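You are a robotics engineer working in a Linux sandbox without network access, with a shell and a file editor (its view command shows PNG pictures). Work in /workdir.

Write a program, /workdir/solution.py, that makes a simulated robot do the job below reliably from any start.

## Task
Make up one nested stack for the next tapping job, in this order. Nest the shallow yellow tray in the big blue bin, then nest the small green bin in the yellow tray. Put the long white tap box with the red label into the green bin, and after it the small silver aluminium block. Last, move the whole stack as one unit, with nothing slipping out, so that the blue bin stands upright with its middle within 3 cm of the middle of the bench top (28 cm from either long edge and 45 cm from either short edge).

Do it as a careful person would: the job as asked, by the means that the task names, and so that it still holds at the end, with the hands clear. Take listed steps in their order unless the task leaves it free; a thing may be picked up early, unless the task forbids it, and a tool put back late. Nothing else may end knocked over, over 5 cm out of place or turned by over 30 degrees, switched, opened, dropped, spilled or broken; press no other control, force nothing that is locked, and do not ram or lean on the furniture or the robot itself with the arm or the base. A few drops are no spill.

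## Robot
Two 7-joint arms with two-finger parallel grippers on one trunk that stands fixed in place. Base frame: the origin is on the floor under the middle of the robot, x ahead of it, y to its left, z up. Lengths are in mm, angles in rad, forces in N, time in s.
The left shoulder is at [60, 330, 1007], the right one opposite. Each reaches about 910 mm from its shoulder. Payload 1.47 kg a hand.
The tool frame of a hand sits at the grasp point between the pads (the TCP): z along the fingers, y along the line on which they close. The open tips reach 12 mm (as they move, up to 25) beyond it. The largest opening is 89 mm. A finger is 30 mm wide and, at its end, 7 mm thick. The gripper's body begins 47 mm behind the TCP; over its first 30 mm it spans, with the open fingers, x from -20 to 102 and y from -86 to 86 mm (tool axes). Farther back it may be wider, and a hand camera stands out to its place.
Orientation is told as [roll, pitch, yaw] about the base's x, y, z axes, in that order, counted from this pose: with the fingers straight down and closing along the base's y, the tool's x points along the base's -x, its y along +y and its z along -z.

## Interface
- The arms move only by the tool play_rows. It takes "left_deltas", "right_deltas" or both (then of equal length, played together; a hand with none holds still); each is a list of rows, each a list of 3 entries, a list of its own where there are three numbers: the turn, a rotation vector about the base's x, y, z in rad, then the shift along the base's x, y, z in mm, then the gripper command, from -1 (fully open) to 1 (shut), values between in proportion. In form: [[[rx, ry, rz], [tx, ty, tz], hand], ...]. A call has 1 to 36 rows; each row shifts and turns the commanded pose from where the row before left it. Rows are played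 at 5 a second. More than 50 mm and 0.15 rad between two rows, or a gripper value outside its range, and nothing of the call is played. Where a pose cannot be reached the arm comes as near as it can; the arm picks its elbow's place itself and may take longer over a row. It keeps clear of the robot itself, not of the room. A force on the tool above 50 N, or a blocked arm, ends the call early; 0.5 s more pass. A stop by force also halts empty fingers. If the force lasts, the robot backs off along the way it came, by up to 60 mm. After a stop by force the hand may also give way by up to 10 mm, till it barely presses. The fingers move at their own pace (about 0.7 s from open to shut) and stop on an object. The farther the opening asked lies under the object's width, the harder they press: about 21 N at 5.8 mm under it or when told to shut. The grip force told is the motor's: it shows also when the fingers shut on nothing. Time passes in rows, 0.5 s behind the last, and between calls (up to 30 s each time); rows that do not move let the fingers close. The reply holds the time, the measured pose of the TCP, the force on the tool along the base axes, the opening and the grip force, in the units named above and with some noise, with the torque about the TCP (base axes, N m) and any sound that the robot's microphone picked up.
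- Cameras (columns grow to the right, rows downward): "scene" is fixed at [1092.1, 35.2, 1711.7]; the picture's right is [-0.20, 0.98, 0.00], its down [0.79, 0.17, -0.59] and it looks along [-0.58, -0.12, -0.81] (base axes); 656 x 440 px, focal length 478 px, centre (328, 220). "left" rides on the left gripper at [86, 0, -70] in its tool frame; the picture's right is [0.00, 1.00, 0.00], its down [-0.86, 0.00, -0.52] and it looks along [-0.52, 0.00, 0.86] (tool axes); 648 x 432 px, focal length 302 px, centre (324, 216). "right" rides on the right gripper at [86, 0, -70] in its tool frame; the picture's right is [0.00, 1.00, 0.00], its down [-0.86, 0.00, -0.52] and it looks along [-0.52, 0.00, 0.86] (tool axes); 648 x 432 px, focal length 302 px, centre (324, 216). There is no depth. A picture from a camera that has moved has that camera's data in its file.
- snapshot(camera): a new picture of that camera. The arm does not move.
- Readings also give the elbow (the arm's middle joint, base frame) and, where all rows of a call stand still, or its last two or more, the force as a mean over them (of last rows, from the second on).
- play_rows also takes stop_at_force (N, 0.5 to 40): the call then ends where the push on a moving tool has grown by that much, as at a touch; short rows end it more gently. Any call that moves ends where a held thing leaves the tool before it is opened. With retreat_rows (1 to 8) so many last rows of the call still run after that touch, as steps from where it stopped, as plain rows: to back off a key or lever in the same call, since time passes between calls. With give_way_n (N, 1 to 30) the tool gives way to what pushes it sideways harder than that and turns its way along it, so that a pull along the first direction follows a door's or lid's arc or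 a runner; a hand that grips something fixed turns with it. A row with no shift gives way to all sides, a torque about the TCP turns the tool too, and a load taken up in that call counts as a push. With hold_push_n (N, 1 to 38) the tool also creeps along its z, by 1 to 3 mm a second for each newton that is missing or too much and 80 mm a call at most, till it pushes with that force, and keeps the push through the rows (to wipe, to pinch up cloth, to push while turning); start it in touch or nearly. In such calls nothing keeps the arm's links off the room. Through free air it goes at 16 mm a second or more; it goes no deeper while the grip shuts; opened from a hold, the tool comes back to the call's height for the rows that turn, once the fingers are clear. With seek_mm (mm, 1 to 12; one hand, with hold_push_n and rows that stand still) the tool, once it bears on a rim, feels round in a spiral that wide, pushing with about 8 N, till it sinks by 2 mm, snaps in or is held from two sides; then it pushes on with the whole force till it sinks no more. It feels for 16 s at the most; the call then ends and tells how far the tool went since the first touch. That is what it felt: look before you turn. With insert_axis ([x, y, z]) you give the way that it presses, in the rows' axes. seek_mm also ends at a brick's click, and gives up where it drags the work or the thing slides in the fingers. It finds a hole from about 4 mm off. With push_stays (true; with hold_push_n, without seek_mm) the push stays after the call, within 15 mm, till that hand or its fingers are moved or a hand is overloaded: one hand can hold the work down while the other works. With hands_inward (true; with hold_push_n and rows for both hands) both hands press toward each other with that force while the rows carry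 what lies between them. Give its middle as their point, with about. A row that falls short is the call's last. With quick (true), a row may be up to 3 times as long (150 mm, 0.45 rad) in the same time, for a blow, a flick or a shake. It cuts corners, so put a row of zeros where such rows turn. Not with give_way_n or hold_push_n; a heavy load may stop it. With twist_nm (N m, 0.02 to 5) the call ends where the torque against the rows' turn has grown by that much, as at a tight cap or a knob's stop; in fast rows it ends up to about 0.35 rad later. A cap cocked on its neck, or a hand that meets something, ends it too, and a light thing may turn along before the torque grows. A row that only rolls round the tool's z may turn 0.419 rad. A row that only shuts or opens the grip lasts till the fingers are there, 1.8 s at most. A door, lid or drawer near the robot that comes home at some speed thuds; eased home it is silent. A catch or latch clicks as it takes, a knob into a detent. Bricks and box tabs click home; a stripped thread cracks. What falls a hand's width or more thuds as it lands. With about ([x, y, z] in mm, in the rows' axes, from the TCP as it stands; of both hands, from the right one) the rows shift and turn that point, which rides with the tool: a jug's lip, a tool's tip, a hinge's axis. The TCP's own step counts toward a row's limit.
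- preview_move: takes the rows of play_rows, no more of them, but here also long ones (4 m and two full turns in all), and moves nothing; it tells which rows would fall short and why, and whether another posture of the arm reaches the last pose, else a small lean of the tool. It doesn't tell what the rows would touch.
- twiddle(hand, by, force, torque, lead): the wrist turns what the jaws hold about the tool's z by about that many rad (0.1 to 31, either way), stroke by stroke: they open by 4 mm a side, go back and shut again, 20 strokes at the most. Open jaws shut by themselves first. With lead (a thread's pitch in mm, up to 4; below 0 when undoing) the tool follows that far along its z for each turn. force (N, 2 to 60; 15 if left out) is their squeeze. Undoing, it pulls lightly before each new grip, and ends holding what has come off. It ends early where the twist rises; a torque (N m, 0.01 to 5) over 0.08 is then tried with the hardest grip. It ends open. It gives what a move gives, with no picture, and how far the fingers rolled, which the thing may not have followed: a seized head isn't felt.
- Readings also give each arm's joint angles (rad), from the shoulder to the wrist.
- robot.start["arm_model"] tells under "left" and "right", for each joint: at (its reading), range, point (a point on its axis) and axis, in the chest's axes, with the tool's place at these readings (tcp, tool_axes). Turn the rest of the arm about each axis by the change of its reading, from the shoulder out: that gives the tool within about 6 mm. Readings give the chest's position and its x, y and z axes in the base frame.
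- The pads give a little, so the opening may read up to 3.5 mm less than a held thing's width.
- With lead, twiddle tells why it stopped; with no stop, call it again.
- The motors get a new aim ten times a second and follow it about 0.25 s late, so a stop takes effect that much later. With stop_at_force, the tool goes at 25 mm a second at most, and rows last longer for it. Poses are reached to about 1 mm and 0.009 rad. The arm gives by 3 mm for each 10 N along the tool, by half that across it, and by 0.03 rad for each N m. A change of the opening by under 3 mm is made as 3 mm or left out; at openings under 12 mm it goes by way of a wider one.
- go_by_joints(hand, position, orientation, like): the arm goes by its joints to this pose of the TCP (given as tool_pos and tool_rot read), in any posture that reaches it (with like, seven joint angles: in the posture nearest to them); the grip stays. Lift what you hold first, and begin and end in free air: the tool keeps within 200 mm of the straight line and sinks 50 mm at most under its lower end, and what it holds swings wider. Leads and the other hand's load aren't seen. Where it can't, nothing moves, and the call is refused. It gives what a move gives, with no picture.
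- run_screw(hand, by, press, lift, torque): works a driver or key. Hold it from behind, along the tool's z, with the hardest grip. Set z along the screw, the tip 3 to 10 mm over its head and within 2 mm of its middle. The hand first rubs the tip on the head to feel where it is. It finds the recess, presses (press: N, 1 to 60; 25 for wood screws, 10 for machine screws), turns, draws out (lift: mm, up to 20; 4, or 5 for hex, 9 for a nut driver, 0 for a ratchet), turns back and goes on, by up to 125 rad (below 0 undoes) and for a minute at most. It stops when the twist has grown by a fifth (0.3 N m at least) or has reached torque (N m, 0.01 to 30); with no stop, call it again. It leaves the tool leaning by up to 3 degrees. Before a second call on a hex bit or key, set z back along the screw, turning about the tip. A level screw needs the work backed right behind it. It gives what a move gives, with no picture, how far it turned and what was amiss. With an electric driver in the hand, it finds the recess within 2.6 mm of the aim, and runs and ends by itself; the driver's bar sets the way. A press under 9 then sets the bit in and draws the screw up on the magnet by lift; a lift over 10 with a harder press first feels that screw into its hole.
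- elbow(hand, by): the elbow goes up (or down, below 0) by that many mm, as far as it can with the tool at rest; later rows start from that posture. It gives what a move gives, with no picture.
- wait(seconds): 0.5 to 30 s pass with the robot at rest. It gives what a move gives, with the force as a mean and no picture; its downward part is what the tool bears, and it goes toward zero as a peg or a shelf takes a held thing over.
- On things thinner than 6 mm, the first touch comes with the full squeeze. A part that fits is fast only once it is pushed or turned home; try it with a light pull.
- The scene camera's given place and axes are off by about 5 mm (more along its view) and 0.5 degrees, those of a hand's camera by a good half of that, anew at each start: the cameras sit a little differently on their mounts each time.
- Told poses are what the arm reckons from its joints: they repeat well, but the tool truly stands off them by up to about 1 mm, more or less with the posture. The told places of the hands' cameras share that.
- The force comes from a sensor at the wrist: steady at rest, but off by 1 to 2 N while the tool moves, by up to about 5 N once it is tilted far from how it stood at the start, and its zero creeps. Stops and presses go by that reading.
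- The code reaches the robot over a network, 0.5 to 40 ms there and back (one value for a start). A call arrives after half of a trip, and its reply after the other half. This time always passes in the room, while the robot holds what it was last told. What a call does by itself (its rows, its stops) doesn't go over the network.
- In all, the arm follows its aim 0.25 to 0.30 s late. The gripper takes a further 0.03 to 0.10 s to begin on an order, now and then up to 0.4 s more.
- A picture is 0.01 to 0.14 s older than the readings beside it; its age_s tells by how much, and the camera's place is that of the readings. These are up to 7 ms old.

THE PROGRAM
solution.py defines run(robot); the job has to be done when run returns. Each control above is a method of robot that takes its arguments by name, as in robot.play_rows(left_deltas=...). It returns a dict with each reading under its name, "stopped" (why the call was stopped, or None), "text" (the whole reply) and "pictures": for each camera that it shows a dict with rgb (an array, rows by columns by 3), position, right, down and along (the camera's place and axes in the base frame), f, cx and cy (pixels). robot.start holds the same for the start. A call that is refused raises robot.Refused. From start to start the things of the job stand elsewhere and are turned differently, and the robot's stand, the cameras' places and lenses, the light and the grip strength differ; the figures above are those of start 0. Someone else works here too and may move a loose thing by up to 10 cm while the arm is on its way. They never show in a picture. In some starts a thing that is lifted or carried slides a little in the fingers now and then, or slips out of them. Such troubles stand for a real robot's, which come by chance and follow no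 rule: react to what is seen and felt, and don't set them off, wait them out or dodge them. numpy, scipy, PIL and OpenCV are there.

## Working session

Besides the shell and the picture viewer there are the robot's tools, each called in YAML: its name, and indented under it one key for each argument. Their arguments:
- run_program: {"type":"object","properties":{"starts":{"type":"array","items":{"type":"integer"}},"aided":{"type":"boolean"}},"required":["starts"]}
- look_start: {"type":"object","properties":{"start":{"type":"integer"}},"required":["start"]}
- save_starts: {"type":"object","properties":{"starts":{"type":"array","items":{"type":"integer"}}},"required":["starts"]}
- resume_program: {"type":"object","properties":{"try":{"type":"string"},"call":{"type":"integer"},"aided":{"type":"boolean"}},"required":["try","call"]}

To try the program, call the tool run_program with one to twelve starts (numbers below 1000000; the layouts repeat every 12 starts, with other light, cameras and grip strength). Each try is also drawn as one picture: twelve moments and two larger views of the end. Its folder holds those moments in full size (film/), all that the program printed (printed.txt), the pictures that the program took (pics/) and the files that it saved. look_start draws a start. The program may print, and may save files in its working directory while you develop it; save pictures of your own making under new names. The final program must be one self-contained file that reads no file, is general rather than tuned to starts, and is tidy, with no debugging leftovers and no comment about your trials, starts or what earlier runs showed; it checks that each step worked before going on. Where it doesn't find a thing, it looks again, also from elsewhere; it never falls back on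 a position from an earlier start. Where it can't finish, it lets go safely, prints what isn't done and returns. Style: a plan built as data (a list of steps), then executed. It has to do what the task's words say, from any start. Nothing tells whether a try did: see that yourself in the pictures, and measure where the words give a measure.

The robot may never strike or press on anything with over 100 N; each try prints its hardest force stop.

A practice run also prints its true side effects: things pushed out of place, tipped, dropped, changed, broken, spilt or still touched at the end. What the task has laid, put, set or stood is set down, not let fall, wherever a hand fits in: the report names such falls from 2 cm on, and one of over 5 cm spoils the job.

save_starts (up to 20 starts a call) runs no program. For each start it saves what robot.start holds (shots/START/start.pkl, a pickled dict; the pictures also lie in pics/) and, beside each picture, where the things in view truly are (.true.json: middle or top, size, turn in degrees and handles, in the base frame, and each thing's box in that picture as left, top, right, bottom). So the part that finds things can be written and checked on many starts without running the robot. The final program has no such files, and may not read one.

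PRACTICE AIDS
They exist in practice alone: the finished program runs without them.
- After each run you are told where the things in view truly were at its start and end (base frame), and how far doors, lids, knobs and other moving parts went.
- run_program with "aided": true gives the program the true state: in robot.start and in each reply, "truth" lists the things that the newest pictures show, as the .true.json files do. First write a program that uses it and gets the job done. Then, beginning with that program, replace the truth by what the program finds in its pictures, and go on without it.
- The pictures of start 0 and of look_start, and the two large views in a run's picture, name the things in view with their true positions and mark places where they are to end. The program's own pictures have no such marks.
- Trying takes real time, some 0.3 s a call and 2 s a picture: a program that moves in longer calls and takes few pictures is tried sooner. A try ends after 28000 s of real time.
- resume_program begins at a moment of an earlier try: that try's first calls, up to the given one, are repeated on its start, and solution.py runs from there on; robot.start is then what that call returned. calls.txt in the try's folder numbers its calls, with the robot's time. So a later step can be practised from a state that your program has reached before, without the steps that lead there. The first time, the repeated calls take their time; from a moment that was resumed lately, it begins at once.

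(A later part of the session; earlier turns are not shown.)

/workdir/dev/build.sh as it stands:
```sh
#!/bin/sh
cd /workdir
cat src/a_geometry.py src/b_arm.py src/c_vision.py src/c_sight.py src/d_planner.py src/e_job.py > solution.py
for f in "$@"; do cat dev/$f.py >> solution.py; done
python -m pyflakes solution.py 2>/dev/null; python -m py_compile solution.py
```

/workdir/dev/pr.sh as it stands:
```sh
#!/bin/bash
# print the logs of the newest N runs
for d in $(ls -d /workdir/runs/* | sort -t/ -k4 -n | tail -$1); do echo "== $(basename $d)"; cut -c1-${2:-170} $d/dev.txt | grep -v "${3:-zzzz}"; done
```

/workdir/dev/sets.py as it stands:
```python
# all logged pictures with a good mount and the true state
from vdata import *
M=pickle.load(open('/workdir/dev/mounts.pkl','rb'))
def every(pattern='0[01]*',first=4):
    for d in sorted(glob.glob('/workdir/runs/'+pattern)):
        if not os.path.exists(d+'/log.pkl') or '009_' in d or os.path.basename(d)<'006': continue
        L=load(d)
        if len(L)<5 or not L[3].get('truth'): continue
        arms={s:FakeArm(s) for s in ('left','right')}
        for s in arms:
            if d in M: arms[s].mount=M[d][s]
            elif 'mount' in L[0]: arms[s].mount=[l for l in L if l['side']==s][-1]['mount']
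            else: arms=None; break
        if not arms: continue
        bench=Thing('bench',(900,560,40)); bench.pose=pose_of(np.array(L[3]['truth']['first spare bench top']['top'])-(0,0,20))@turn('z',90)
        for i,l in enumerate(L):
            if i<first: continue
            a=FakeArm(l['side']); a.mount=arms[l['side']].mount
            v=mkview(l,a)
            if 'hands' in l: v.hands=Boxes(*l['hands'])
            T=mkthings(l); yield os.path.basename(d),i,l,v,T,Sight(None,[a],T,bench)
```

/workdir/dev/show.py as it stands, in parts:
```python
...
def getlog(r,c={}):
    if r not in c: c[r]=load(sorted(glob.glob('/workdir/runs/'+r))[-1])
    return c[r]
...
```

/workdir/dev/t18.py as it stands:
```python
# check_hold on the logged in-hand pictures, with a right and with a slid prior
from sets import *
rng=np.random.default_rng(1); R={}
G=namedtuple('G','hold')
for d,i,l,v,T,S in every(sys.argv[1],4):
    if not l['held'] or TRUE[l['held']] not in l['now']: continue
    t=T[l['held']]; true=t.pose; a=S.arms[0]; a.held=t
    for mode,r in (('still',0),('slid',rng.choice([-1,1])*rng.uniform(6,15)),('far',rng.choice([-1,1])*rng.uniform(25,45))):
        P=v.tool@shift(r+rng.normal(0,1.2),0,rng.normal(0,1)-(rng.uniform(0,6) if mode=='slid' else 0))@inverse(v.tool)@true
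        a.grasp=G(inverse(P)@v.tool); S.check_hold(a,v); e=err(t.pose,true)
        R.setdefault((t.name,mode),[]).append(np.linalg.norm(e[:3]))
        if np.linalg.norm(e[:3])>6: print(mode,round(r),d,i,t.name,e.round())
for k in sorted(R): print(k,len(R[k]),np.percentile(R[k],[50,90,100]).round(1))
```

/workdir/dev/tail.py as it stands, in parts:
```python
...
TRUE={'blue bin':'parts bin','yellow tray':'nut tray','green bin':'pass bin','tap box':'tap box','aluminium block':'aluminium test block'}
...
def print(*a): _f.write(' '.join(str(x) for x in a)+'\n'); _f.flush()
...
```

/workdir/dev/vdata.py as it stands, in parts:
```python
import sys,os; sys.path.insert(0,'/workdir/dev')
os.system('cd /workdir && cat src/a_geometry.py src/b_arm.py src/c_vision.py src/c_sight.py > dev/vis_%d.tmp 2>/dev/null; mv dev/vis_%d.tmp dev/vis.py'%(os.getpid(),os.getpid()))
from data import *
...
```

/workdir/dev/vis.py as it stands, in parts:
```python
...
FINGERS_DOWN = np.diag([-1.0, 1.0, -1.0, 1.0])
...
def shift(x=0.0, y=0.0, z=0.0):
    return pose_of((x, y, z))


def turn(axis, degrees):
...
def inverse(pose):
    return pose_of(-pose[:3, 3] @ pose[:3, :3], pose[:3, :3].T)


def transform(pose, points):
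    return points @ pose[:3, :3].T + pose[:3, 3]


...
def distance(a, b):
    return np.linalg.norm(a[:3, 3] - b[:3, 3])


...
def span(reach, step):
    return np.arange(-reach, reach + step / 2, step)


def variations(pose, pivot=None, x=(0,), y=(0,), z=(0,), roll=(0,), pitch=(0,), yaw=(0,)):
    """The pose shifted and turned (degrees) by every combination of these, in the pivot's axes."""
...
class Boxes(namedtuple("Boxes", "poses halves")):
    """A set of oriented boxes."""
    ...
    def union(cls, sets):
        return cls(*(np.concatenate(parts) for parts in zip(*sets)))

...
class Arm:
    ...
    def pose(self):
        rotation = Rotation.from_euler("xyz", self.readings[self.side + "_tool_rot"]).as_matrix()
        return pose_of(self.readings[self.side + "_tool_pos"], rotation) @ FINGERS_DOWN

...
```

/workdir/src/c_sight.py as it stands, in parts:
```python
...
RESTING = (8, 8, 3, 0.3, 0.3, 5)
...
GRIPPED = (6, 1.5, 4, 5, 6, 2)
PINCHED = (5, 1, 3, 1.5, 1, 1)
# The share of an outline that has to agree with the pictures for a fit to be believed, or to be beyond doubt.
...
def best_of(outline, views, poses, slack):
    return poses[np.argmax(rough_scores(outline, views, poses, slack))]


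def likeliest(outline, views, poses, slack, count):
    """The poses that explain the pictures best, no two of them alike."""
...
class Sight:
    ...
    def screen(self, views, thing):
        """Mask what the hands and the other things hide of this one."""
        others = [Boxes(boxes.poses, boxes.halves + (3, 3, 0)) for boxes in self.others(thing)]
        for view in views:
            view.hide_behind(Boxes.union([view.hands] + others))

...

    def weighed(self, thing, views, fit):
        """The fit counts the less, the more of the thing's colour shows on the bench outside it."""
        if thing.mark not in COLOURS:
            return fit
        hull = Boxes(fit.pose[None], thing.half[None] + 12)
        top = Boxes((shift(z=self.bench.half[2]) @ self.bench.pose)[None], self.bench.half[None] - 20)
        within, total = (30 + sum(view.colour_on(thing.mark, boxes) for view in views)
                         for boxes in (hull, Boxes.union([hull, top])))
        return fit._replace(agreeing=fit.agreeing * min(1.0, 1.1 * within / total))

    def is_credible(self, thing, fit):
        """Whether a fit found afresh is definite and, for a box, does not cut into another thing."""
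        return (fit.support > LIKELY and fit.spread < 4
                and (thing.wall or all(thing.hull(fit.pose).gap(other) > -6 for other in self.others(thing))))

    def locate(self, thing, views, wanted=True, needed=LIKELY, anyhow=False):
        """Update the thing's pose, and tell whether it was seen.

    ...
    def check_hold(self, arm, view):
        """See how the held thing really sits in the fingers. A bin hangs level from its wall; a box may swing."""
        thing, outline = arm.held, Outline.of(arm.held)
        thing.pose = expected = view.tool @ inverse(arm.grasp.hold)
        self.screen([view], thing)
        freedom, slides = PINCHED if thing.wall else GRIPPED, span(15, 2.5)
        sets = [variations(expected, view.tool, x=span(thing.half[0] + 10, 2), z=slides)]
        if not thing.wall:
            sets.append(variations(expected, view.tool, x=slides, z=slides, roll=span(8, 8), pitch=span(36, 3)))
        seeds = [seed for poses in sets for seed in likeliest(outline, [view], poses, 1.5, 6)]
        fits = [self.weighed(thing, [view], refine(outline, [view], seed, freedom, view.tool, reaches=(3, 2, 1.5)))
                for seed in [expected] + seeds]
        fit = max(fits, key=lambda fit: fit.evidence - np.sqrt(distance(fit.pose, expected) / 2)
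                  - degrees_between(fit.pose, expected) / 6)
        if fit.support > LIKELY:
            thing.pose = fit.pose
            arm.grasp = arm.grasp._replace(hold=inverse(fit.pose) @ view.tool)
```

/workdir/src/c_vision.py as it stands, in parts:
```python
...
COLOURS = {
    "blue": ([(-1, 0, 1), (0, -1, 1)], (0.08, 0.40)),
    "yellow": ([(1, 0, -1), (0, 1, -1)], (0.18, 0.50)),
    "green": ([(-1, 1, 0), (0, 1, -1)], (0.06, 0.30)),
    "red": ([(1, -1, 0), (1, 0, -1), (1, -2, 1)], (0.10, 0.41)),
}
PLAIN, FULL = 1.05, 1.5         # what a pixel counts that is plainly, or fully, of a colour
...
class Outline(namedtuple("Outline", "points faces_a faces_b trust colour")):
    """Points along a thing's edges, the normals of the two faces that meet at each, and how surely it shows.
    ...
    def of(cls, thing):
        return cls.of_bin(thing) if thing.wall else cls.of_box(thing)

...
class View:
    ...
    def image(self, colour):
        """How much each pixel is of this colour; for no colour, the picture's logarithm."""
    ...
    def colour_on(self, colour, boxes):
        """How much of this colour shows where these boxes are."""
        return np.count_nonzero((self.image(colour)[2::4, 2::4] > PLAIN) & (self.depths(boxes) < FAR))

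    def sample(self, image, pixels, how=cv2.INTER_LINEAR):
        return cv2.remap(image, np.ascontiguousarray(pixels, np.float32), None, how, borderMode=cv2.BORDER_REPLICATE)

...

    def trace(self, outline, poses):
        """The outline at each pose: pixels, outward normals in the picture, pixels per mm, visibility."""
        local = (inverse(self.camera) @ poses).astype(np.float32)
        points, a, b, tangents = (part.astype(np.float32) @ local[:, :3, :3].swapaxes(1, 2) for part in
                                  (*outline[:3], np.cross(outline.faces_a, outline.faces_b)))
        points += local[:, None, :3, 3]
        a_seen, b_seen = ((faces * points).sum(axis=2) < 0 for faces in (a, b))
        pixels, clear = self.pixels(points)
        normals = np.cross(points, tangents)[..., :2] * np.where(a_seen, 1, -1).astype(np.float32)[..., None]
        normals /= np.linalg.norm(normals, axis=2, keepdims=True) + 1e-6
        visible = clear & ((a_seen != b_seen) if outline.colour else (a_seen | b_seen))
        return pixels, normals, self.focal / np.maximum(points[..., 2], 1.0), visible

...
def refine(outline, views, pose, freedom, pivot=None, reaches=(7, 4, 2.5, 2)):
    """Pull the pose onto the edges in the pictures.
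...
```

View /workdir/dev/a.png

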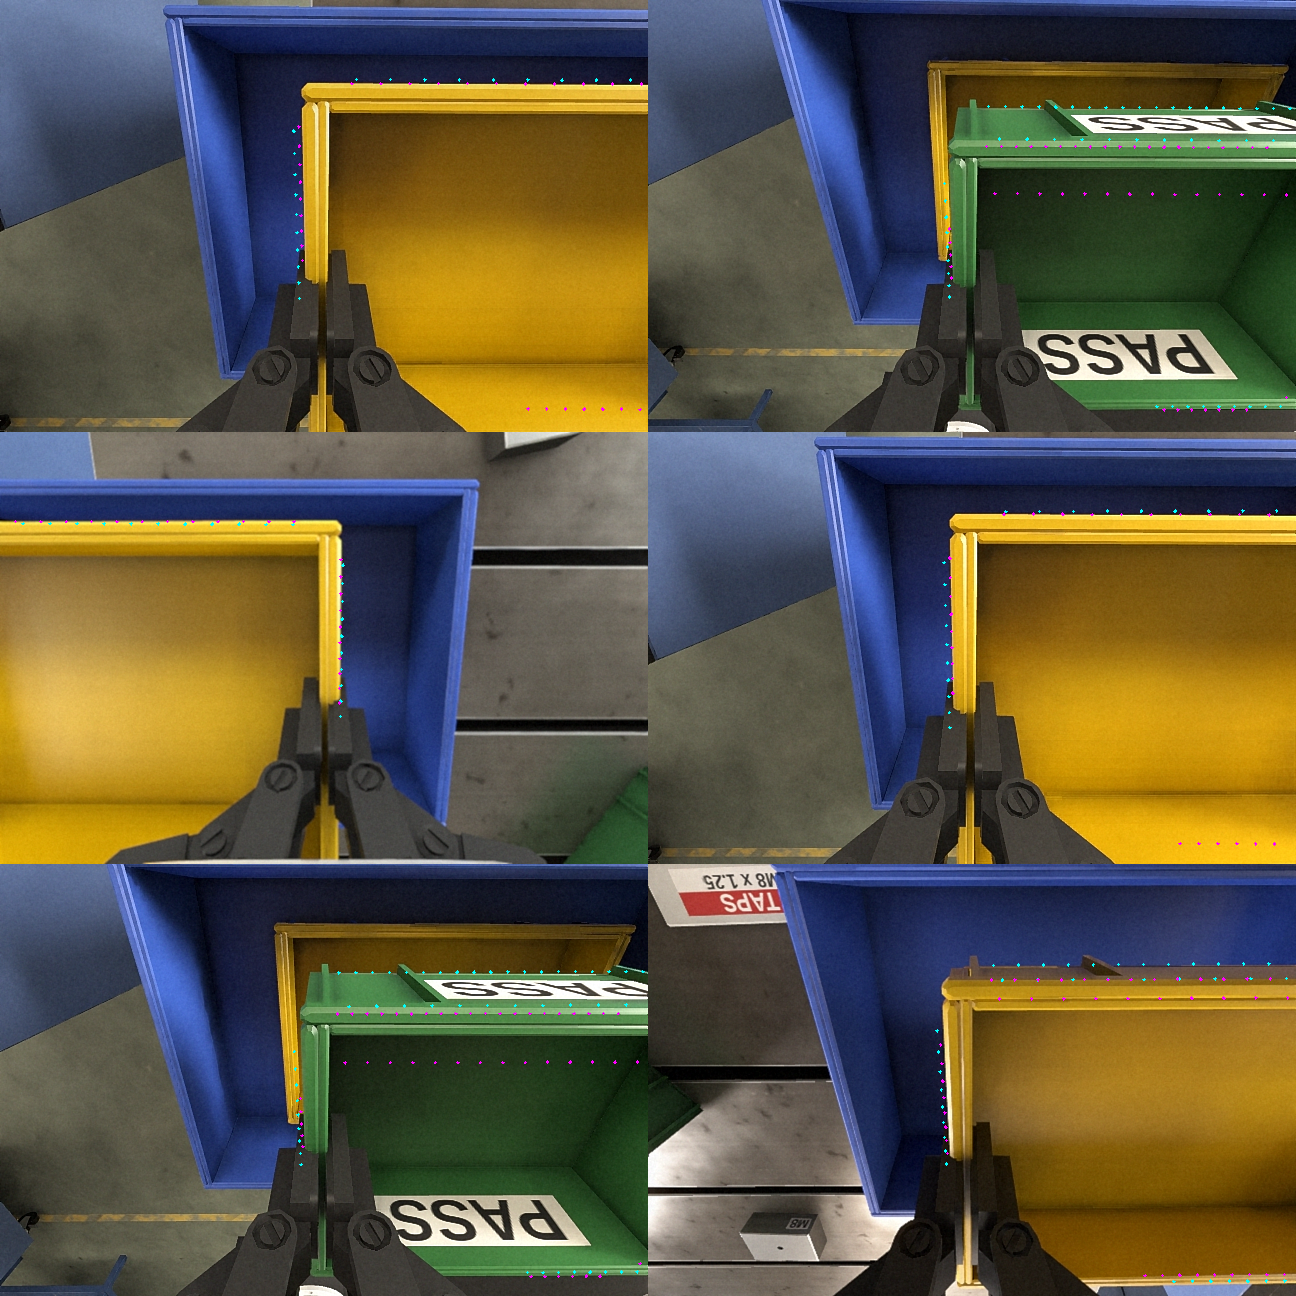

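```bash
cd /workdir && python - <<'EOF'
def sub(path, old, new, n=1):
    s=open(path).read(); assert s.count(old)==n, (path, old, s.count(old)); open(path,'w').write(s.replace(old,new))
S='src/c_sight.py'
sub(S,'''        freedom, slides = PINCHED if thing.wall else GRIPPED, span(15, 2.5)
        sets = [variations(expected, view.tool, x=span(thing.half[0] + 10, 2), z=slides)]
        if not thing.wall:
            sets.append(variations(expected, view.tool, x=slides, z=slides, roll=span(8, 8), pitch=span(36, 3)))
        seeds = [seed for poses in sets for seed in likeliest(outline, [view], poses, 1.5, 6)]
''','''        lengthwise, slides = span(thing.half[0] + 10, 2), span(15, 2.5)
        if thing.wall:
            pivot = view.tool @ turn("y", np.degrees(np.arcsin(-view.tool[2, 0])))
            freedom, seeds = PINCHED, [best_of(outline, [view], variations(expected, pivot, x=lengthwise), 2)]
        else:
            slid = variations(expected, view.tool, x=lengthwise, z=slides)
            swung = variations(expected, view.tool, x=slides, z=slides, roll=span(8, 8), pitch=span(36, 3))
            freedom, seeds = GRIPPED, [seed for poses in (slid, swung) for seed in likeliest(outline, [view], poses, 1.5, 6)]
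''')
sub(S,"fit.evidence - np.sqrt(distance(fit.pose, expected) / 2)","fit.evidence - np.sqrt(distance(fit.pose, expected))")
sub(S,"PINCHED = (5, 1, 3, 1.5, 1, 1)","PINCHED = (4, 1, 1.5, 1.5, 1, 1)")
EOF
cd dev; python - <<'EOF'
from vdata import *
T=FINGERS_DOWN@turn('y',20); print((T@turn("y", np.degrees(np.arcsin(-T[2, 0]))))[:3,:3].round(2))
EOF
export OMP_NUM_THREADS=1; time (python t18.py '00*' > /tmp/o1 & python t18.py '01*' > /tmp/o2; wait); cat /tmp/o1 /tmp/o2
```

```text
[[-1.  0.  0.]
 [ 0.  1.  0.]
 [ 0.  0. -1.]]
still 0 006_start3 10 green bin [-0. -8. -2. -0.]
slid 8 006_start3 10 green bin [-0. -7.  4. -0.]
far 41 006_start3 10 green bin [ 1. -7.  1.  0.]
slid -14 007_start1 10 green bin [-12.   0.   7.  -0.]
far 31 007_start2 19 aluminium block [58.  0. 10.  1.]
slid -6 007_start4 14 green bin [-8.  0.  5.  0.]
slid -12 007_start5 10 yellow tray [-14.  -0.   4.   0.]
far 26 007_start5 10 yellow tray [25.  0.  4.  0.]
slid 12 007_start5 14 green bin [12.  0.  5.  0.]
slid 12 007_start7 10 green bin [ 8. -0.  6.  0.]
far 36 007_start7 23 aluminium block [55.  0.  9.  0.]
slid -9 008_start10 6 yellow tray [8. 0. 5. 0.]
far -37 008_start10 6 yellow tray [ 6. -0. -1.  0.]
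slid 13 008_start11 6 yellow tray [-13.   0.   6.   0.]
far -34 008_start11 6 yellow tray [34. -0.  1.  0.]
slid 9 008_start11 10 green bin [10. -0.  4. -0.]
far 28 008_start13 18 tap box [ 0. 20.  2. -0.]
slid 11 008_start15 10 green bin [9. 0. 5. 0.]
slid 15 008_start17 10 yellow tray [-1.  0.  8.  0.]
far 32 008_start17 10 yellow tray [-1.  0. 11.  0.]
far 42 008_start8 19 aluminium block [43. -1. -8. -0.]
still 0 008_start9 6 yellow tray [-6.  0.  0.  0.]
far 26 008_start9 6 yellow tray [-6.  0.  0. -0.]
slid -12 008_start9 10 green bin [-13.   0.   6.   0.]
('aluminium block', 'far') 23 [ 0.9 35.5 58.7]
('aluminium block', 'slid') 23 [1.3 3.  4.1]
('aluminium block', 'still') 23 [1.2 2.4 3.2]
('green bin', 'far') 18 [1.5 2.  7.3]
('green bin', 'slid') 18 [ 2.4 12.8 14.4]
('green bin', 'still') 18 [1.4 2.2 7.9]
('tap box', 'far') 18 [ 1.2  2.6 19.8]
('tap box', 'slid') 18 [1.2 2.9 3.3]
('tap box', 'still') 18 [1.2 1.9 3.5]
('yellow tray', 'far') 18 [ 2.  15.2 34.1]
('yellow tray', 'slid') 18 [ 3.1 11.2 14.3]
('yellow tray', 'still') 18 [1.4 4.  6.2]
slid 8 010_start2 10 green bin [ 6. -0.  4.  0.]
slid 9 010_start5 6 yellow tray [ 9. -0.  7.  0.]
far -35 010_start5 6 yellow tray [-1. -0. -7. -0.]
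slid -6 010_start5 10 green bin [-8.  0.  5.  0.]
slid -13 010_start6 10 green bin [ 7.  0.  4. -0.]
slid 14 011_start10 7 yellow tray [-13.  -0.   3.   0.]
slid 12 011_start11 6 yellow tray [-11.   0.   6.   0.]
slid -12 011_start11 7 yellow tray [12.  0.  6.  0.]
slid 11 011_start7 10 green bin [ 8. -0.  6. -0.]
slid -11 011_start7 14 tap box [ -1. -39.  14.  -0.]
far -32 011_start7 14 tap box [ 2. 16. -2. -0.]
far -33 011_start7 15 tap box [ 0. 32. -2.  0.]
far -26 011_start7 16 tap box [ 1. 27.  2. -1.]
far 32 011_start8 14 tap box [  3. -28.  14.   0.]
slid -14 011_start9 10 green bin [ 9. -0.  4. -0.]
('aluminium block', 'far') 17 [0.9 1.3 1.8]
('aluminium block', 'slid') 17 [0.9 1.9 2.9]
('aluminium block', 'still') 17 [1.  1.7 1.9]
('green bin', 'far') 14 [1.3 1.7 2.5]
('green bin', 'slid') 14 [2.5 9.4 9.6]
('green bin', 'still') 14 [1.3 1.9 2.5]
('tap box', 'far') 23 [ 1.1 25.  32.1]
('tap box', 'slid') 23 [ 1.3  2.6 40.9]
('tap box', 'still') 23 [1.1 2.3 2.5]
('yellow tray', 'far') 16 [1.3 4.4 6.9]
('yellow tray', 'slid') 16 [ 4.3 13.1 13.8]
('yellow tray', 'still') 16 [1.4 2.1 5.9]
real	0m49.654s
user	1m33.734s
sys	0m4.132s
```

```bash
cd /workdir && python - <<'EOF'
def sub(path, old, new, n=1):
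    s=open(path).read(); assert s.count(old)==n, (path, old, s.count(old)); open(path,'w').write(s.replace(old,new))
S='src/c_sight.py'; V='src/c_vision.py'
s=open(S).read()
a=s.index('    def weighed('); b=s.index('    def is_credible(')
s=s[:a]+'''    def weighed(self, thing, views, fit):
        """The fit counts less as far as the thing's colour shows on the bench beside it, or a bin's on its top."""
        shares = []
        if thing.mark in COLOURS:
            hull = Boxes(fit.pose[None], thing.half[None] + 12)
            top = Boxes((shift(z=self.bench.half[2]) @ self.bench.pose)[None], self.bench.half[None] - 20)
            within, total = (30 + sum(view.colour_on(thing.mark, boxes) for view in views)
                             for boxes in (hull, Boxes.union([hull, top])))
            shares.append(within / total)
        if not thing.wall:
            face = np.array(list(itertools.product(span(0.9, 0.15), span(0.8, 0.4), (1,)))) * thing.half
            colours = [other.mark for other in self.things.values() if other.wall]
            tinted = np.concatenate([view.is_tinted(colours, transform(fit.pose, face)) for view in views])
            shares.append(1 - tinted.sum() / (len(tinted) + 1))
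        return fit._replace(agreeing=fit.agreeing * min(1.0, 1.1 * min(shares)))

'''+s[b:]
open(S,'w').write(s)
sub(V,'''    def trace(self, outline, poses):''','''    def is_tinted(self, colours, points):
        """For those of the points that are in sight, whether they are plainly of one of these colours."""
        pixels, clear = self.pixels(transform(inverse(self.camera), points)[None])
        return np.max([self.sample(self.image(colour), pixels) for colour in colours], axis=0)[clear] > PLAIN

    def trace(self, outline, poses):''')
EOF
cd dev; export OMP_NUM_THREADS=1; (python t18.py '00*' > /tmp/o1 & python t18.py '01*' > /tmp/o2; wait); cat /tmp/o1 /tmp/o2 | grep "block\|tap"
cat > t20.py <<'EOF'
from sets import *
R={}
for d,i,l,v,T,S in every(sys.argv[1],0):
    for n in TRUE:
        t=T[n]
        if TRUE[n] not in l['now']: continue
        S.screen([v],t); f=refine(Outline.of(t),[v],t.pose,RESTING)
        if f.seen>20: R.setdefault(n,[]).append((round(float(S.weighed(t,[v],f).agreeing/max(f.agreeing,1e-3)),2),d,i,f.support))
for n,r in R.items(): print(n,len(r),np.percentile([x[0] for x in r],[0,1,5,10]).round(2),'sup',np.percentile([x[3] for x in r],[1,5,25,50]).round(2),[x[:3] for x in sorted(r)[:4]])
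EOF
(python t20.py '00*' & python t20.py '01*'; wait)
```

```text
('aluminium block', 'far') 23 [0.9 1.8 2.9]
('aluminium block', 'slid') 23 [1.3 3.  4.1]
('aluminium block', 'still') 23 [1.2 2.4 3.2]
('tap box', 'far') 18 [1.2 2.2 3. ]
('tap box', 'slid') 18 [1.2 2.9 3.3]
('tap box', 'still') 18 [1.2 1.9 3.5]
slid -11 011_start7 14 tap box [ -1. -39.  14.  -0.]
far -32 011_start7 14 tap box [ 2. 16. -2. -0.]
far -33 011_start7 15 tap box [ 1. 17. -1. -0.]
far -26 011_start7 16 tap box [ 1. 27.  2. -1.]
far 32 011_start8 14 tap box [  3. -28.  14.   0.]
('aluminium block', 'far') 17 [0.9 1.3 1.8]
('aluminium block', 'slid') 17 [0.9 1.9 2.9]
('aluminium block', 'still') 17 [1.  1.7 1.9]
('tap box', 'far') 23 [ 1.1 17.3 30.9]
('tap box', 'slid') 23 [ 1.3  2.6 40.9]
('tap box', 'still') 23 [1.1 2.3 2.5]
blue bin 331 [1. 1. 1. 1.] sup [0.74 0.77 0.84 0.87] [(1.0, '010_start1', 0), (1.0, '010_start1', 1), (1.0, '010_start1', 2), (1.0, '010_start1', 3)]
green bin 358 [1. 1. 1. 1.] sup [0.7  0.79 0.87 0.91] [(1.0, '010_start1', 0), (1.0, '010_start1', 1), (1.0, '010_start1', 2), (1.0, '010_start1', 3)]
tap box 286 [1. 1. 1. 1.] sup [0.61 0.71 0.83 0.87] [(1.0, '010_start1', 0), (1.0, '010_start1', 1), (1.0, '010_start1', 2), (1.0, '010_start1', 8)]
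yellow tray 318 [1. 1. 1. 1.] sup [0.65 0.76 0.87 0.9 ] [(1.0, '010_start1', 1), (1.0, '010_start1', 2), (1.0, '010_start1', 3), (1.0, '010_start1', 4)]
aluminium block 249 [1. 1. 1. 1.] sup [0.69 0.76 0.84 0.88] [(1.0, '010_start1', 2), (1.0, '010_start1', 8), (1.0, '010_start1', 14), (1.0, '010_start1', 15)]
blue bin 363 [1. 1. 1. 1.] sup [0.72 0.77 0.83 0.87] [(1.0, '006_start0', 0), (1.0, '006_start0', 2), (1.0, '006_start0', 3), (1.0, '006_start0', 6)]
green bin 407 [1. 1. 1. 1.] sup [0.72 0.8  0.87 0.91] [(1.0, '006_start0', 0), (1.0, '006_start0', 1), (1.0, '006_start0', 2), (1.0, '006_start0', 3)]
tap box 313 [1. 1. 1. 1.] sup [0.62 0.7  0.83 0.87] [(1.0, '006_start0', 0), (1.0, '006_start0', 1), (1.0, '006_start0', 2), (1.0, '006_start0', 6)]
yellow tray 353 [1. 1. 1. 1.] sup [0.53 0.75 0.87 0.9 ] [(1.0, '006_start0', 2), (1.0, '006_start0', 3), (1.0, '006_start0', 4), (1.0, '006_start0', 5)]
aluminium block 293 [1. 1. 1. 1.] sup [0.56 0.76 0.83 0.88] [(1.0, '006_start0', 2), (1.0, '006_start0', 3), (1.0, '006_start0', 4), (1.0, '006_start0', 8)]
```

```bash
cd /workdir && dev/build.sh tail
```

```text
(no output)
```

run_program:
  starts: [27,28,29,30,31,32,33,34]
  aided: true

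```text
start 27: the program ran to its end; ended at 307 s after 206 calls; force stops 0; side effects: none; picture: runs/012_start27/film.png
truly, at the start (base frame, mm): nut tray middle [742.0, -245.0, 796.0], turned -120.0 degrees; parts bin middle [655.0, 159.0, 816.0], turned 90.0 degrees; pass bin middle [459.0, -151.0, 806.0], turned 175.0 degrees; yellow nut tray top [742.0, -245.0, 780.0], turned -120.0 degrees; tap box middle [363.0, 56.0, 787.0], turned 73.0 degrees; aluminium test block middle [793.0, -39.0, 788.0], turned 26.0 degrees; first spare bench top top [590.0, -160.0, 776.0], turned 90.0 degrees; tape measure middle [380.0, -540.0, 809.0], turned 0.0 degrees
truly, at the end (base frame, mm): nut tray middle [592.0, -149.0, 799.0], turned -90.0 degrees; parts bin middle [591.0, -158.0, 816.0], turned 90.0 degrees; pass bin middle [592.0, -149.0, 812.0], turned -90.0 degrees; yellow nut tray top [592.0, -149.0, 783.0], turned -90.0 degrees; tap box middle [556.0, -149.0, 796.0], turned 90.0 degrees; aluminium test block middle [609.0, -148.0, 797.0], turned 90.0 degrees; first spare bench top top [590.0, -160.0, 776.0], turned 90.0 degrees; tape measure middle [380.0, -540.0, 809.0], turned 0.0 degrees
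truly, parts that move: first spare bench left drawer slides from 0 (shut) to 380 (open) mm: 0 at the start, 0 to 0 on the way, 0 at the end; first spare bench right drawer slides from 0 (shut) to 380 (open) mm: 0 at the start, 0 to 0 on the way, 0 at the end

start 28: the program ran to its end; ended at 239 s after 168 calls; force stops 0; side effects: none; picture: runs/012_start28/film.png
truly, at the start (base frame, mm): nut tray middle [720.0, -230.0, 796.0], turned -113.0 degrees; parts bin middle [408.0, 202.0, 816.0], turned 90.0 degrees; pass bin middle [469.0, -191.0, 806.0], turned -85.0 degrees; yellow nut tray top [720.0, -230.0, 780.0], turned -113.0 degrees; tap box middle [470.0, -21.0, 787.0], turned -7.0 degrees; aluminium test block middle [674.0, 9.0, 788.0], turned 49.0 degrees; first spare bench top top [590.0, -160.0, 776.0], turned 90.0 degrees
truly, at the end (base frame, mm): nut tray middle [594.0, -148.0, 799.0], turned -90.0 degrees; parts bin middle [593.0, -159.0, 816.0], turned 90.0 degrees; pass bin middle [596.0, -148.0, 812.0], turned -90.0 degrees; yellow nut tray top [594.0, -148.0, 783.0], turned -90.0 degrees; tap box middle [633.0, -148.0, 796.0], turned 91.0 degrees; aluminium test block middle [580.0, -148.0, 797.0], turned 90.0 degrees; first spare bench top top [590.0, -160.0, 776.0], turned 90.0 degrees; tape measure middle [380.0, -540.0, 809.0], turned 0.0 degrees
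truly, parts that move: first spare bench right drawer slides from 0 (shut) to 380 (open) mm: 0 at the start, 0 to 0 on the way, 0 at the end

start 29: the program ran to its end; ended at 254 s after 181 calls; force stops 0; side effects: none; picture: runs/012_start29/film.png
truly, at the start (base frame, mm): nut tray middle [650.0, -160.0, 796.0], turned 90.0 degrees; parts bin middle [610.0, 246.0, 816.0], turned 90.0 degrees; pass bin middle [407.0, -125.0, 806.0], turned -27.0 degrees; yellow nut tray top [650.0, -160.0, 780.0], turned 90.0 degrees; tap box middle [448.0, 274.0, 787.0], turned 37.0 degrees; aluminium test block middle [785.0, 37.0, 788.0], turned -169.0 degrees; first spare bench top top [540.0, -110.0, 776.0], turned 90.0 degrees
truly, at the end (base frame, mm): nut tray middle [541.0, -116.0, 799.0], turned 91.0 degrees; parts bin middle [541.0, -107.0, 816.0], turned 90.0 degrees; pass bin middle [542.0, -117.0, 812.0], turned 91.0 degrees; yellow nut tray top [541.0, -116.0, 783.0], turned 91.0 degrees; tap box middle [579.0, -115.0, 796.0], turned 91.0 degrees; aluminium test block middle [528.0, -117.0, 797.0], turned -89.0 degrees; first spare bench top top [540.0, -110.0, 776.0], turned 90.0 degrees; tape measure middle [330.0, -490.0, 809.0], turned 0.0 degrees
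truly, parts that move: first spare bench right drawer slides from 0 (shut) to 380 (open) mm: 0 at the start, 0 to 0 on the way, 0 at the end; first spare bench left drawer slides from 0 (shut) to 380 (open) mm: 0 at the start, 0 to 0 on the way, 0 at the end; first spare bench right door latch turns from 0 (shut) to 90 (open) degrees: 0 at the start, 0 to 0 on the way, 0 at the end

start 30: the program ran to its end; ended at 240 s after 169 calls; force stops 0; side effects: none; picture: runs/012_start30/film.png
truly, at the start (base frame, mm): nut tray middle [661.0, -194.0, 796.0], turned 44.0 degrees; parts bin middle [538.0, 192.0, 816.0], turned 90.0 degrees; pass bin middle [337.0, -111.0, 806.0], turned -75.0 degrees; yellow nut tray top [661.0, -194.0, 780.0], turned 44.0 degrees; tap box middle [334.0, 188.0, 787.0], turned 144.0 degrees; aluminium test block middle [727.0, 108.0, 788.0], turned -133.0 degrees; first spare bench top top [540.0, -110.0, 776.0], turned 90.0 degrees
truly, at the end (base frame, mm): nut tray middle [542.0, -98.0, 799.0], turned 90.0 degrees; parts bin middle [541.0, -108.0, 816.0], turned 90.0 degrees; pass bin middle [542.0, -98.0, 812.0], turned -90.0 degrees; yellow nut tray top [542.0, -98.0, 783.0], turned 90.0 degrees; tap box middle [504.0, -99.0, 796.0], turned 90.0 degrees; aluminium test block middle [559.0, -99.0, 797.0], turned -90.0 degrees; first spare bench top top [540.0, -110.0, 776.0], turned 90.0 degrees; tape measure middle [330.0, -490.0, 809.0], turned 0.0 degrees
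truly, parts that move: first spare bench left drawer slides from 0 (shut) to 380 (open) mm: 0 at the start, 0 to 0 on the way, 0 at the end; first spare bench right drawer slides from 0 (shut) to 380 (open) mm: 0 at the start, 0 to 0 on the way, 0 at the end; first spare bench right door latch turns from 0 (shut) to 90 (open) degrees: 0 at the start, 0 to 0 on the way, 0 at the end

start 31: the program ran to its end; ended at 266 s after 182 calls; force stops 0; side effects: none; picture: runs/012_start31/film.png
truly, at the start (base frame, mm): nut tray middle [713.0, -227.0, 796.0], turned 81.0 degrees; parts bin middle [473.0, 190.0, 816.0], turned 90.0 degrees; pass bin middle [363.0, -225.0, 806.0], turned -134.0 degrees; yellow nut tray top [713.0, -227.0, 780.0], turned 81.0 degrees; tap box middle [331.0, 129.0, 787.0], turned 67.0 degrees; aluminium test block middle [791.0, 216.0, 788.0], turned 8.0 degrees; first spare bench top top [540.0, -160.0, 776.0], turned 90.0 degrees; tape measure middle [330.0, -540.0, 809.0], turned 0.0 degrees
truly, at the end (base frame, mm): nut tray middle [542.0, -152.0, 799.0], turned 90.0 degrees; parts bin middle [542.0, -162.0, 816.0], turned 90.0 degrees; pass bin middle [543.0, -154.0, 812.0], turned -90.0 degrees; yellow nut tray top [542.0, -152.0, 783.0], turned 90.0 degrees; tap box middle [580.0, -155.0, 796.0], turned 90.0 degrees; aluminium test block middle [529.0, -153.0, 797.0], turned -90.0 degrees; first spare bench top top [540.0, -160.0, 776.0], turned 90.0 degrees; tape measure middle [330.0, -540.0, 809.0], turned 0.0 degrees
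truly, parts that move: first spare bench left drawer slides from 0 (shut) to 380 (open) mm: 0 at the start, 0 to 0 on the way, 0 at the end; first spare bench right drawer slides from 0 (shut) to 380 (open) mm: 0 at the start, 0 to 0 on the way, 0 at the end

start 32: the program ran to its end; ended at 243 s after 167 calls; force stops 0; side effects: none; picture: runs/012_start32/film.png
truly, at the start (base frame, mm): nut tray middle [650.0, -262.0, 796.0], turned -74.0 degrees; parts bin middle [522.0, 121.0, 816.0], turned 90.0 degrees; pass bin middle [370.0, -202.0, 806.0], turned -106.0 degrees; yellow nut tray top [650.0, -262.0, 780.0], turned -74.0 degrees; tap box middle [300.0, 114.0, 787.0], turned -157.0 degrees; aluminium test block middle [746.0, 212.0, 788.0], turned 137.0 degrees; first spare bench top top [540.0, -160.0, 776.0], turned 90.0 degrees
truly, at the end (base frame, mm): nut tray middle [542.0, -153.0, 799.0], turned -90.0 degrees; parts bin middle [541.0, -162.0, 816.0], turned 90.0 degrees; pass bin middle [541.0, -153.0, 812.0], turned -90.0 degrees; yellow nut tray top [542.0, -153.0, 783.0], turned -90.0 degrees; tap box middle [579.0, -152.0, 796.0], turned -90.0 degrees; aluminium test block middle [526.0, -153.0, 797.0], turned 90.0 degrees; first spare bench top top [540.0, -160.0, 776.0], turned 90.0 degrees; tape measure middle [330.0, -540.0, 809.0], turned 0.0 degrees
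truly, parts that move: first spare bench left drawer slides from 0 (shut) to 380 (open) mm: 0 at the start, 0 to 0 on the way, 0 at the end; first spare bench right drawer slides from 0 (shut) to 380 (open) mm: 0 at the start, 0 to 0 on the way, 0 at the end

start 33: the program ran to its end; ended at 222 s after 160 calls; force stops 0; side effects: none; picture: runs/012_start33/film.png
truly, at the start (base frame, mm): nut tray middle [600.0, -160.0, 796.0], turned 90.0 degrees; parts bin middle [565.0, 214.0, 816.0], turned 90.0 degrees; pass bin middle [387.0, -150.0, 806.0], turned -50.0 degrees; yellow nut tray top [600.0, -160.0, 780.0], turned 90.0 degrees; tap box middle [305.0, 134.0, 787.0], turned -47.0 degrees; aluminium test block middle [708.0, -49.0, 788.0], turned -86.0 degrees; first spare bench top top [490.0, -110.0, 776.0], turned 90.0 degrees; tape measure middle [280.0, -490.0, 809.0], turned 0.0 degrees
truly, at the end (base frame, mm): nut tray middle [491.0, -93.0, 799.0], turned 90.0 degrees; parts bin middle [490.0, -105.0, 816.0], turned 90.0 degrees; pass bin middle [493.0, -93.0, 812.0], turned -90.0 degrees; yellow nut tray top [491.0, -93.0, 783.0], turned 90.0 degrees; tap box middle [457.0, -95.0, 796.0], turned -91.0 degrees; aluminium test block middle [511.0, -93.0, 797.0], turned -91.0 degrees; first spare bench top top [490.0, -110.0, 776.0], turned 90.0 degrees; tape measure middle [280.0, -490.0, 809.0], turned 0.0 degrees
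truly, parts that move: first spare bench left drawer slides from 0 (shut) to 380 (open) mm: 0 at the start, 0 to 0 on the way, 0 at the end; first spare bench right drawer slides from 0 (shut) to 380 (open) mm: 0 at the start, 0 to 0 on the way, 0 at the end

start 34: the program ran to its end; ended at 229 s after 157 calls; force stops 0; side effects: none; picture: runs/012_start34/film.png
truly, at the start (base frame, mm): nut tray middle [766.0, -237.0, 796.0], turned -52.0 degrees; parts bin middle [582.0, 122.0, 816.0], turned 90.0 degrees; pass bin middle [478.0, -199.0, 806.0], turned 78.0 degrees; yellow nut tray top [766.0, -237.0, 780.0], turned -52.0 degrees; tap box middle [367.0, 239.0, 787.0], turned -34.0 degrees; aluminium test block middle [803.0, 244.0, 788.0], turned 54.0 degrees; first spare bench top top [590.0, -160.0, 776.0], turned 90.0 degrees; tape measure middle [380.0, -540.0, 809.0], turned 0.0 degrees
truly, at the end (base frame, mm): nut tray middle [592.0, -146.0, 799.0], turned 90.0 degrees; parts bin middle [592.0, -158.0, 816.0], turned 90.0 degrees; pass bin middle [592.0, -146.0, 812.0], turned 90.0 degrees; yellow nut tray top [592.0, -146.0, 783.0], turned 90.0 degrees; tap box middle [554.0, -147.0, 796.0], turned -90.0 degrees; aluminium test block middle [610.0, -145.0, 797.0], turned 90.0 degrees; first spare bench top top [590.0, -160.0, 776.0], turned 90.0 degrees; tape measure middle [380.0, -540.0, 809.0], turned 0.0 degrees
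```

```bash
cd /workdir && dev/pr.sh 8 170 '^carry'
```

```text
== 012_start27
   hold aluminium block [ 0.2 -0.1 -4. ] [-0. 10. -0.] pic 23
   hold aluminium block [-2.   0.1  6. ] [ 0.  0. -0.] pic 24
   ERR held aluminium block [-0.3  1.4  5.5] 0.0 tilt 10 pic 25
  above [ 592. -159.  817.] () pic 40
The stack is made up and stands in the middle of the bench.
cpu 17 pics 41
== 012_start28
   ERR  yellow tray [14.8 -6.4  0.8] -0.2 tilt 0 pic 5
   moved yellow tray [ 722. -232.  797.] -> [ 676. -241.  797.] 0 tilt 0 pic 5
While trying to nest the yellow tray in the blue bin: the yellow tray is not where it was
  above [ 676. -241.  797.] () pic 6
   moved yellow tray [ 676. -241.  797.] -> [ 661. -235.  798.] 0 tilt 0 pic 6
  above [ 593. -159.  816.] () pic 35
The stack is made up and stands in the middle of the bench.
cpu 14 pics 36
== 012_start29
  above [ 541. -106.  817.] () pic 37
The stack is made up and stands in the middle of the bench.
cpu 15 pics 38
== 012_start30
   moved green bin [ 337. -112.  807.] -> [ 370. -177.  807.] 0 tilt 0 pic 10
While trying to nest the green bin in the yellow tray: the green bin is not where it was
  above [ 370. -177.  807.] () pic 11
  above [ 541. -109.  816.] () pic 35
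The stack is made up and stands in the middle of the bench.
cpu 14 pics 36
== 012_start31
   hold tap box [ 0.3  0.  -5.5] [-0. -1. -0.] pic 16
  above [ 542. -160.  816.] () pic 37
The stack is made up and stands in the middle of the bench.
cpu 16 pics 38
== 012_start32
   ERR  aluminium block [ 1.9 -0.6  0.7] -2.5 tilt 0 pic 3
   moved aluminium block [747. 212. 789.] -> [693. 207. 789.] 2 tilt 0 pic 22
While trying to put the block into the green bin: the aluminium block is not where it was
  above [693. 207. 789.] () pic 23
  above [ 541. -163.  817.] () pic 35
The stack is made up and stands in the middle of the bench.
cpu 15 pics 36
== 012_start33
  above [ 491. -106.  817.] () pic 32
The stack is made up and stands in the middle of the bench.
cpu 13 pics 33
== 012_start34
   hold tap box [-1.5  0.1  3.2] [ 0.  3. -0.] pic 17
  above [ 592. -158.  816.] () pic 32
The stack is made up and stands in the middle of the bench.
cpu 13 pics 33
```

```bash
cd /workdir/dev && grep -v zzz ../runs/012_start27/dev.txt | sed -n 1,12p | cut -c1-150; python - <<'EOF'
from show import *
L=getlog('012*t27')
for i in range(19,32):
    l=L[i]; t=l['truth']['aluminium test block']; c=transform(inverse(l['tool']),np.array(t['centre']))
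    print(i,l['t'],l['side'],l['held'],l['width'],np.round(t['centre']),t['tilt'],'in tool',c.round(1),'toolz',l['tool'][:3,2].round(2))
EOF
python show.py '012*t27:22:a:n' '012*t27:23:a:n' '012*t27:24:a:n' '012*t27:25:a:n'
```

```text
carry yellow tray right cost 2.6 lean 10 to blue bin [10.  0.] t 21.7 pic 4
carry green bin left cost 1.2 lean 0 to yellow tray [0. 0.] t 62.7 pic 9
carry tap box left cost 0.0 lean 0 to green bin [ 0. -6.] t 100.5 pic 14
carry aluminium block right cost 3.9 lean 30 to None [431. -11.] t 148.3 pic 21
   hold aluminium block [ 0.2 -0.1 -4. ] [-0. 10. -0.] pic 23
   hold aluminium block [-2.   0.1  6. ] [ 0.  0. -0.] pic 24
   ERR held aluminium block [-0.3  1.4  5.5] 0.0 tilt 10 pic 25
carry aluminium block left cost 0.0 lean 0 to green bin [ 0. 16.] t 216.3 pic 29
  above [ 592. -159.  817.] () pic 40
The stack is made up and stands in the middle of the bench.
cpu 17 pics 41
19 136.5 left None 36.4 [793. -39. 788.] 0 in tool [107.  205.9 152.4] toolz [-0.  0. -1.]
20 148.3 left None 88.8 [793. -39. 788.] 0 in tool [139.7 205.3 155. ] toolz [-0. -0. -1.]
21 159.4 right None 69.2 [793. -39. 788.] 0 in tool [-41.6   0.3 153. ] toolz [ 0.45  0.22 -0.86]
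22 162.0 right None 69.2 [793. -39. 788.] 0 in tool [12.4 -0.3 61.7] toolz [ 0.45  0.22 -0.87]
23 167.5 right aluminium block 50.0 [793. -39. 789.] 0 in tool [11.5  0.5 29.2] toolz [ 0.45  0.21 -0.87]
24 174.9 right aluminium block 50.0 [432. -12. 890.] 10 in tool [11.5 -0.2 30.5] toolz [ 0.    0.34 -0.94]
25 185.0 right aluminium block 50.0 [431. -12. 883.] 10 in tool [11.7  0.3 30. ] toolz [-0.    0.33 -0.94]
26 194.1 right aluminium block 50.0 [431. -13. 882.] 9 in tool [11.4  0.2 29.9] toolz [-0.    0.34 -0.94]
27 204.2 right aluminium block 50.0 [432. -12. 883.] 9 in tool [11.3  0.4 29.5] toolz [ 0.    0.33 -0.94]
28 216.3 right None 59.6 [432.  -9. 788.] 0 in tool [-34.3  -0.9 152.1] toolz [ 0.01  0.37 -0.93]
29 226.9 left None 88.8 [432.  -9. 788.] 0 in tool [  1.2   1.6 153.3] toolz [-0.  0. -1.]
30 229.3 left None 88.8 [432.  -9. 788.] 0 in tool [-0.5  0.3 50.9] toolz [ 0.  0. -1.]
31 236.5 left aluminium block 70.0 [432.  -8. 789.] 0 in tool [-0.2 -1.  14. ] toolz [ 0.  0. -1.]
```

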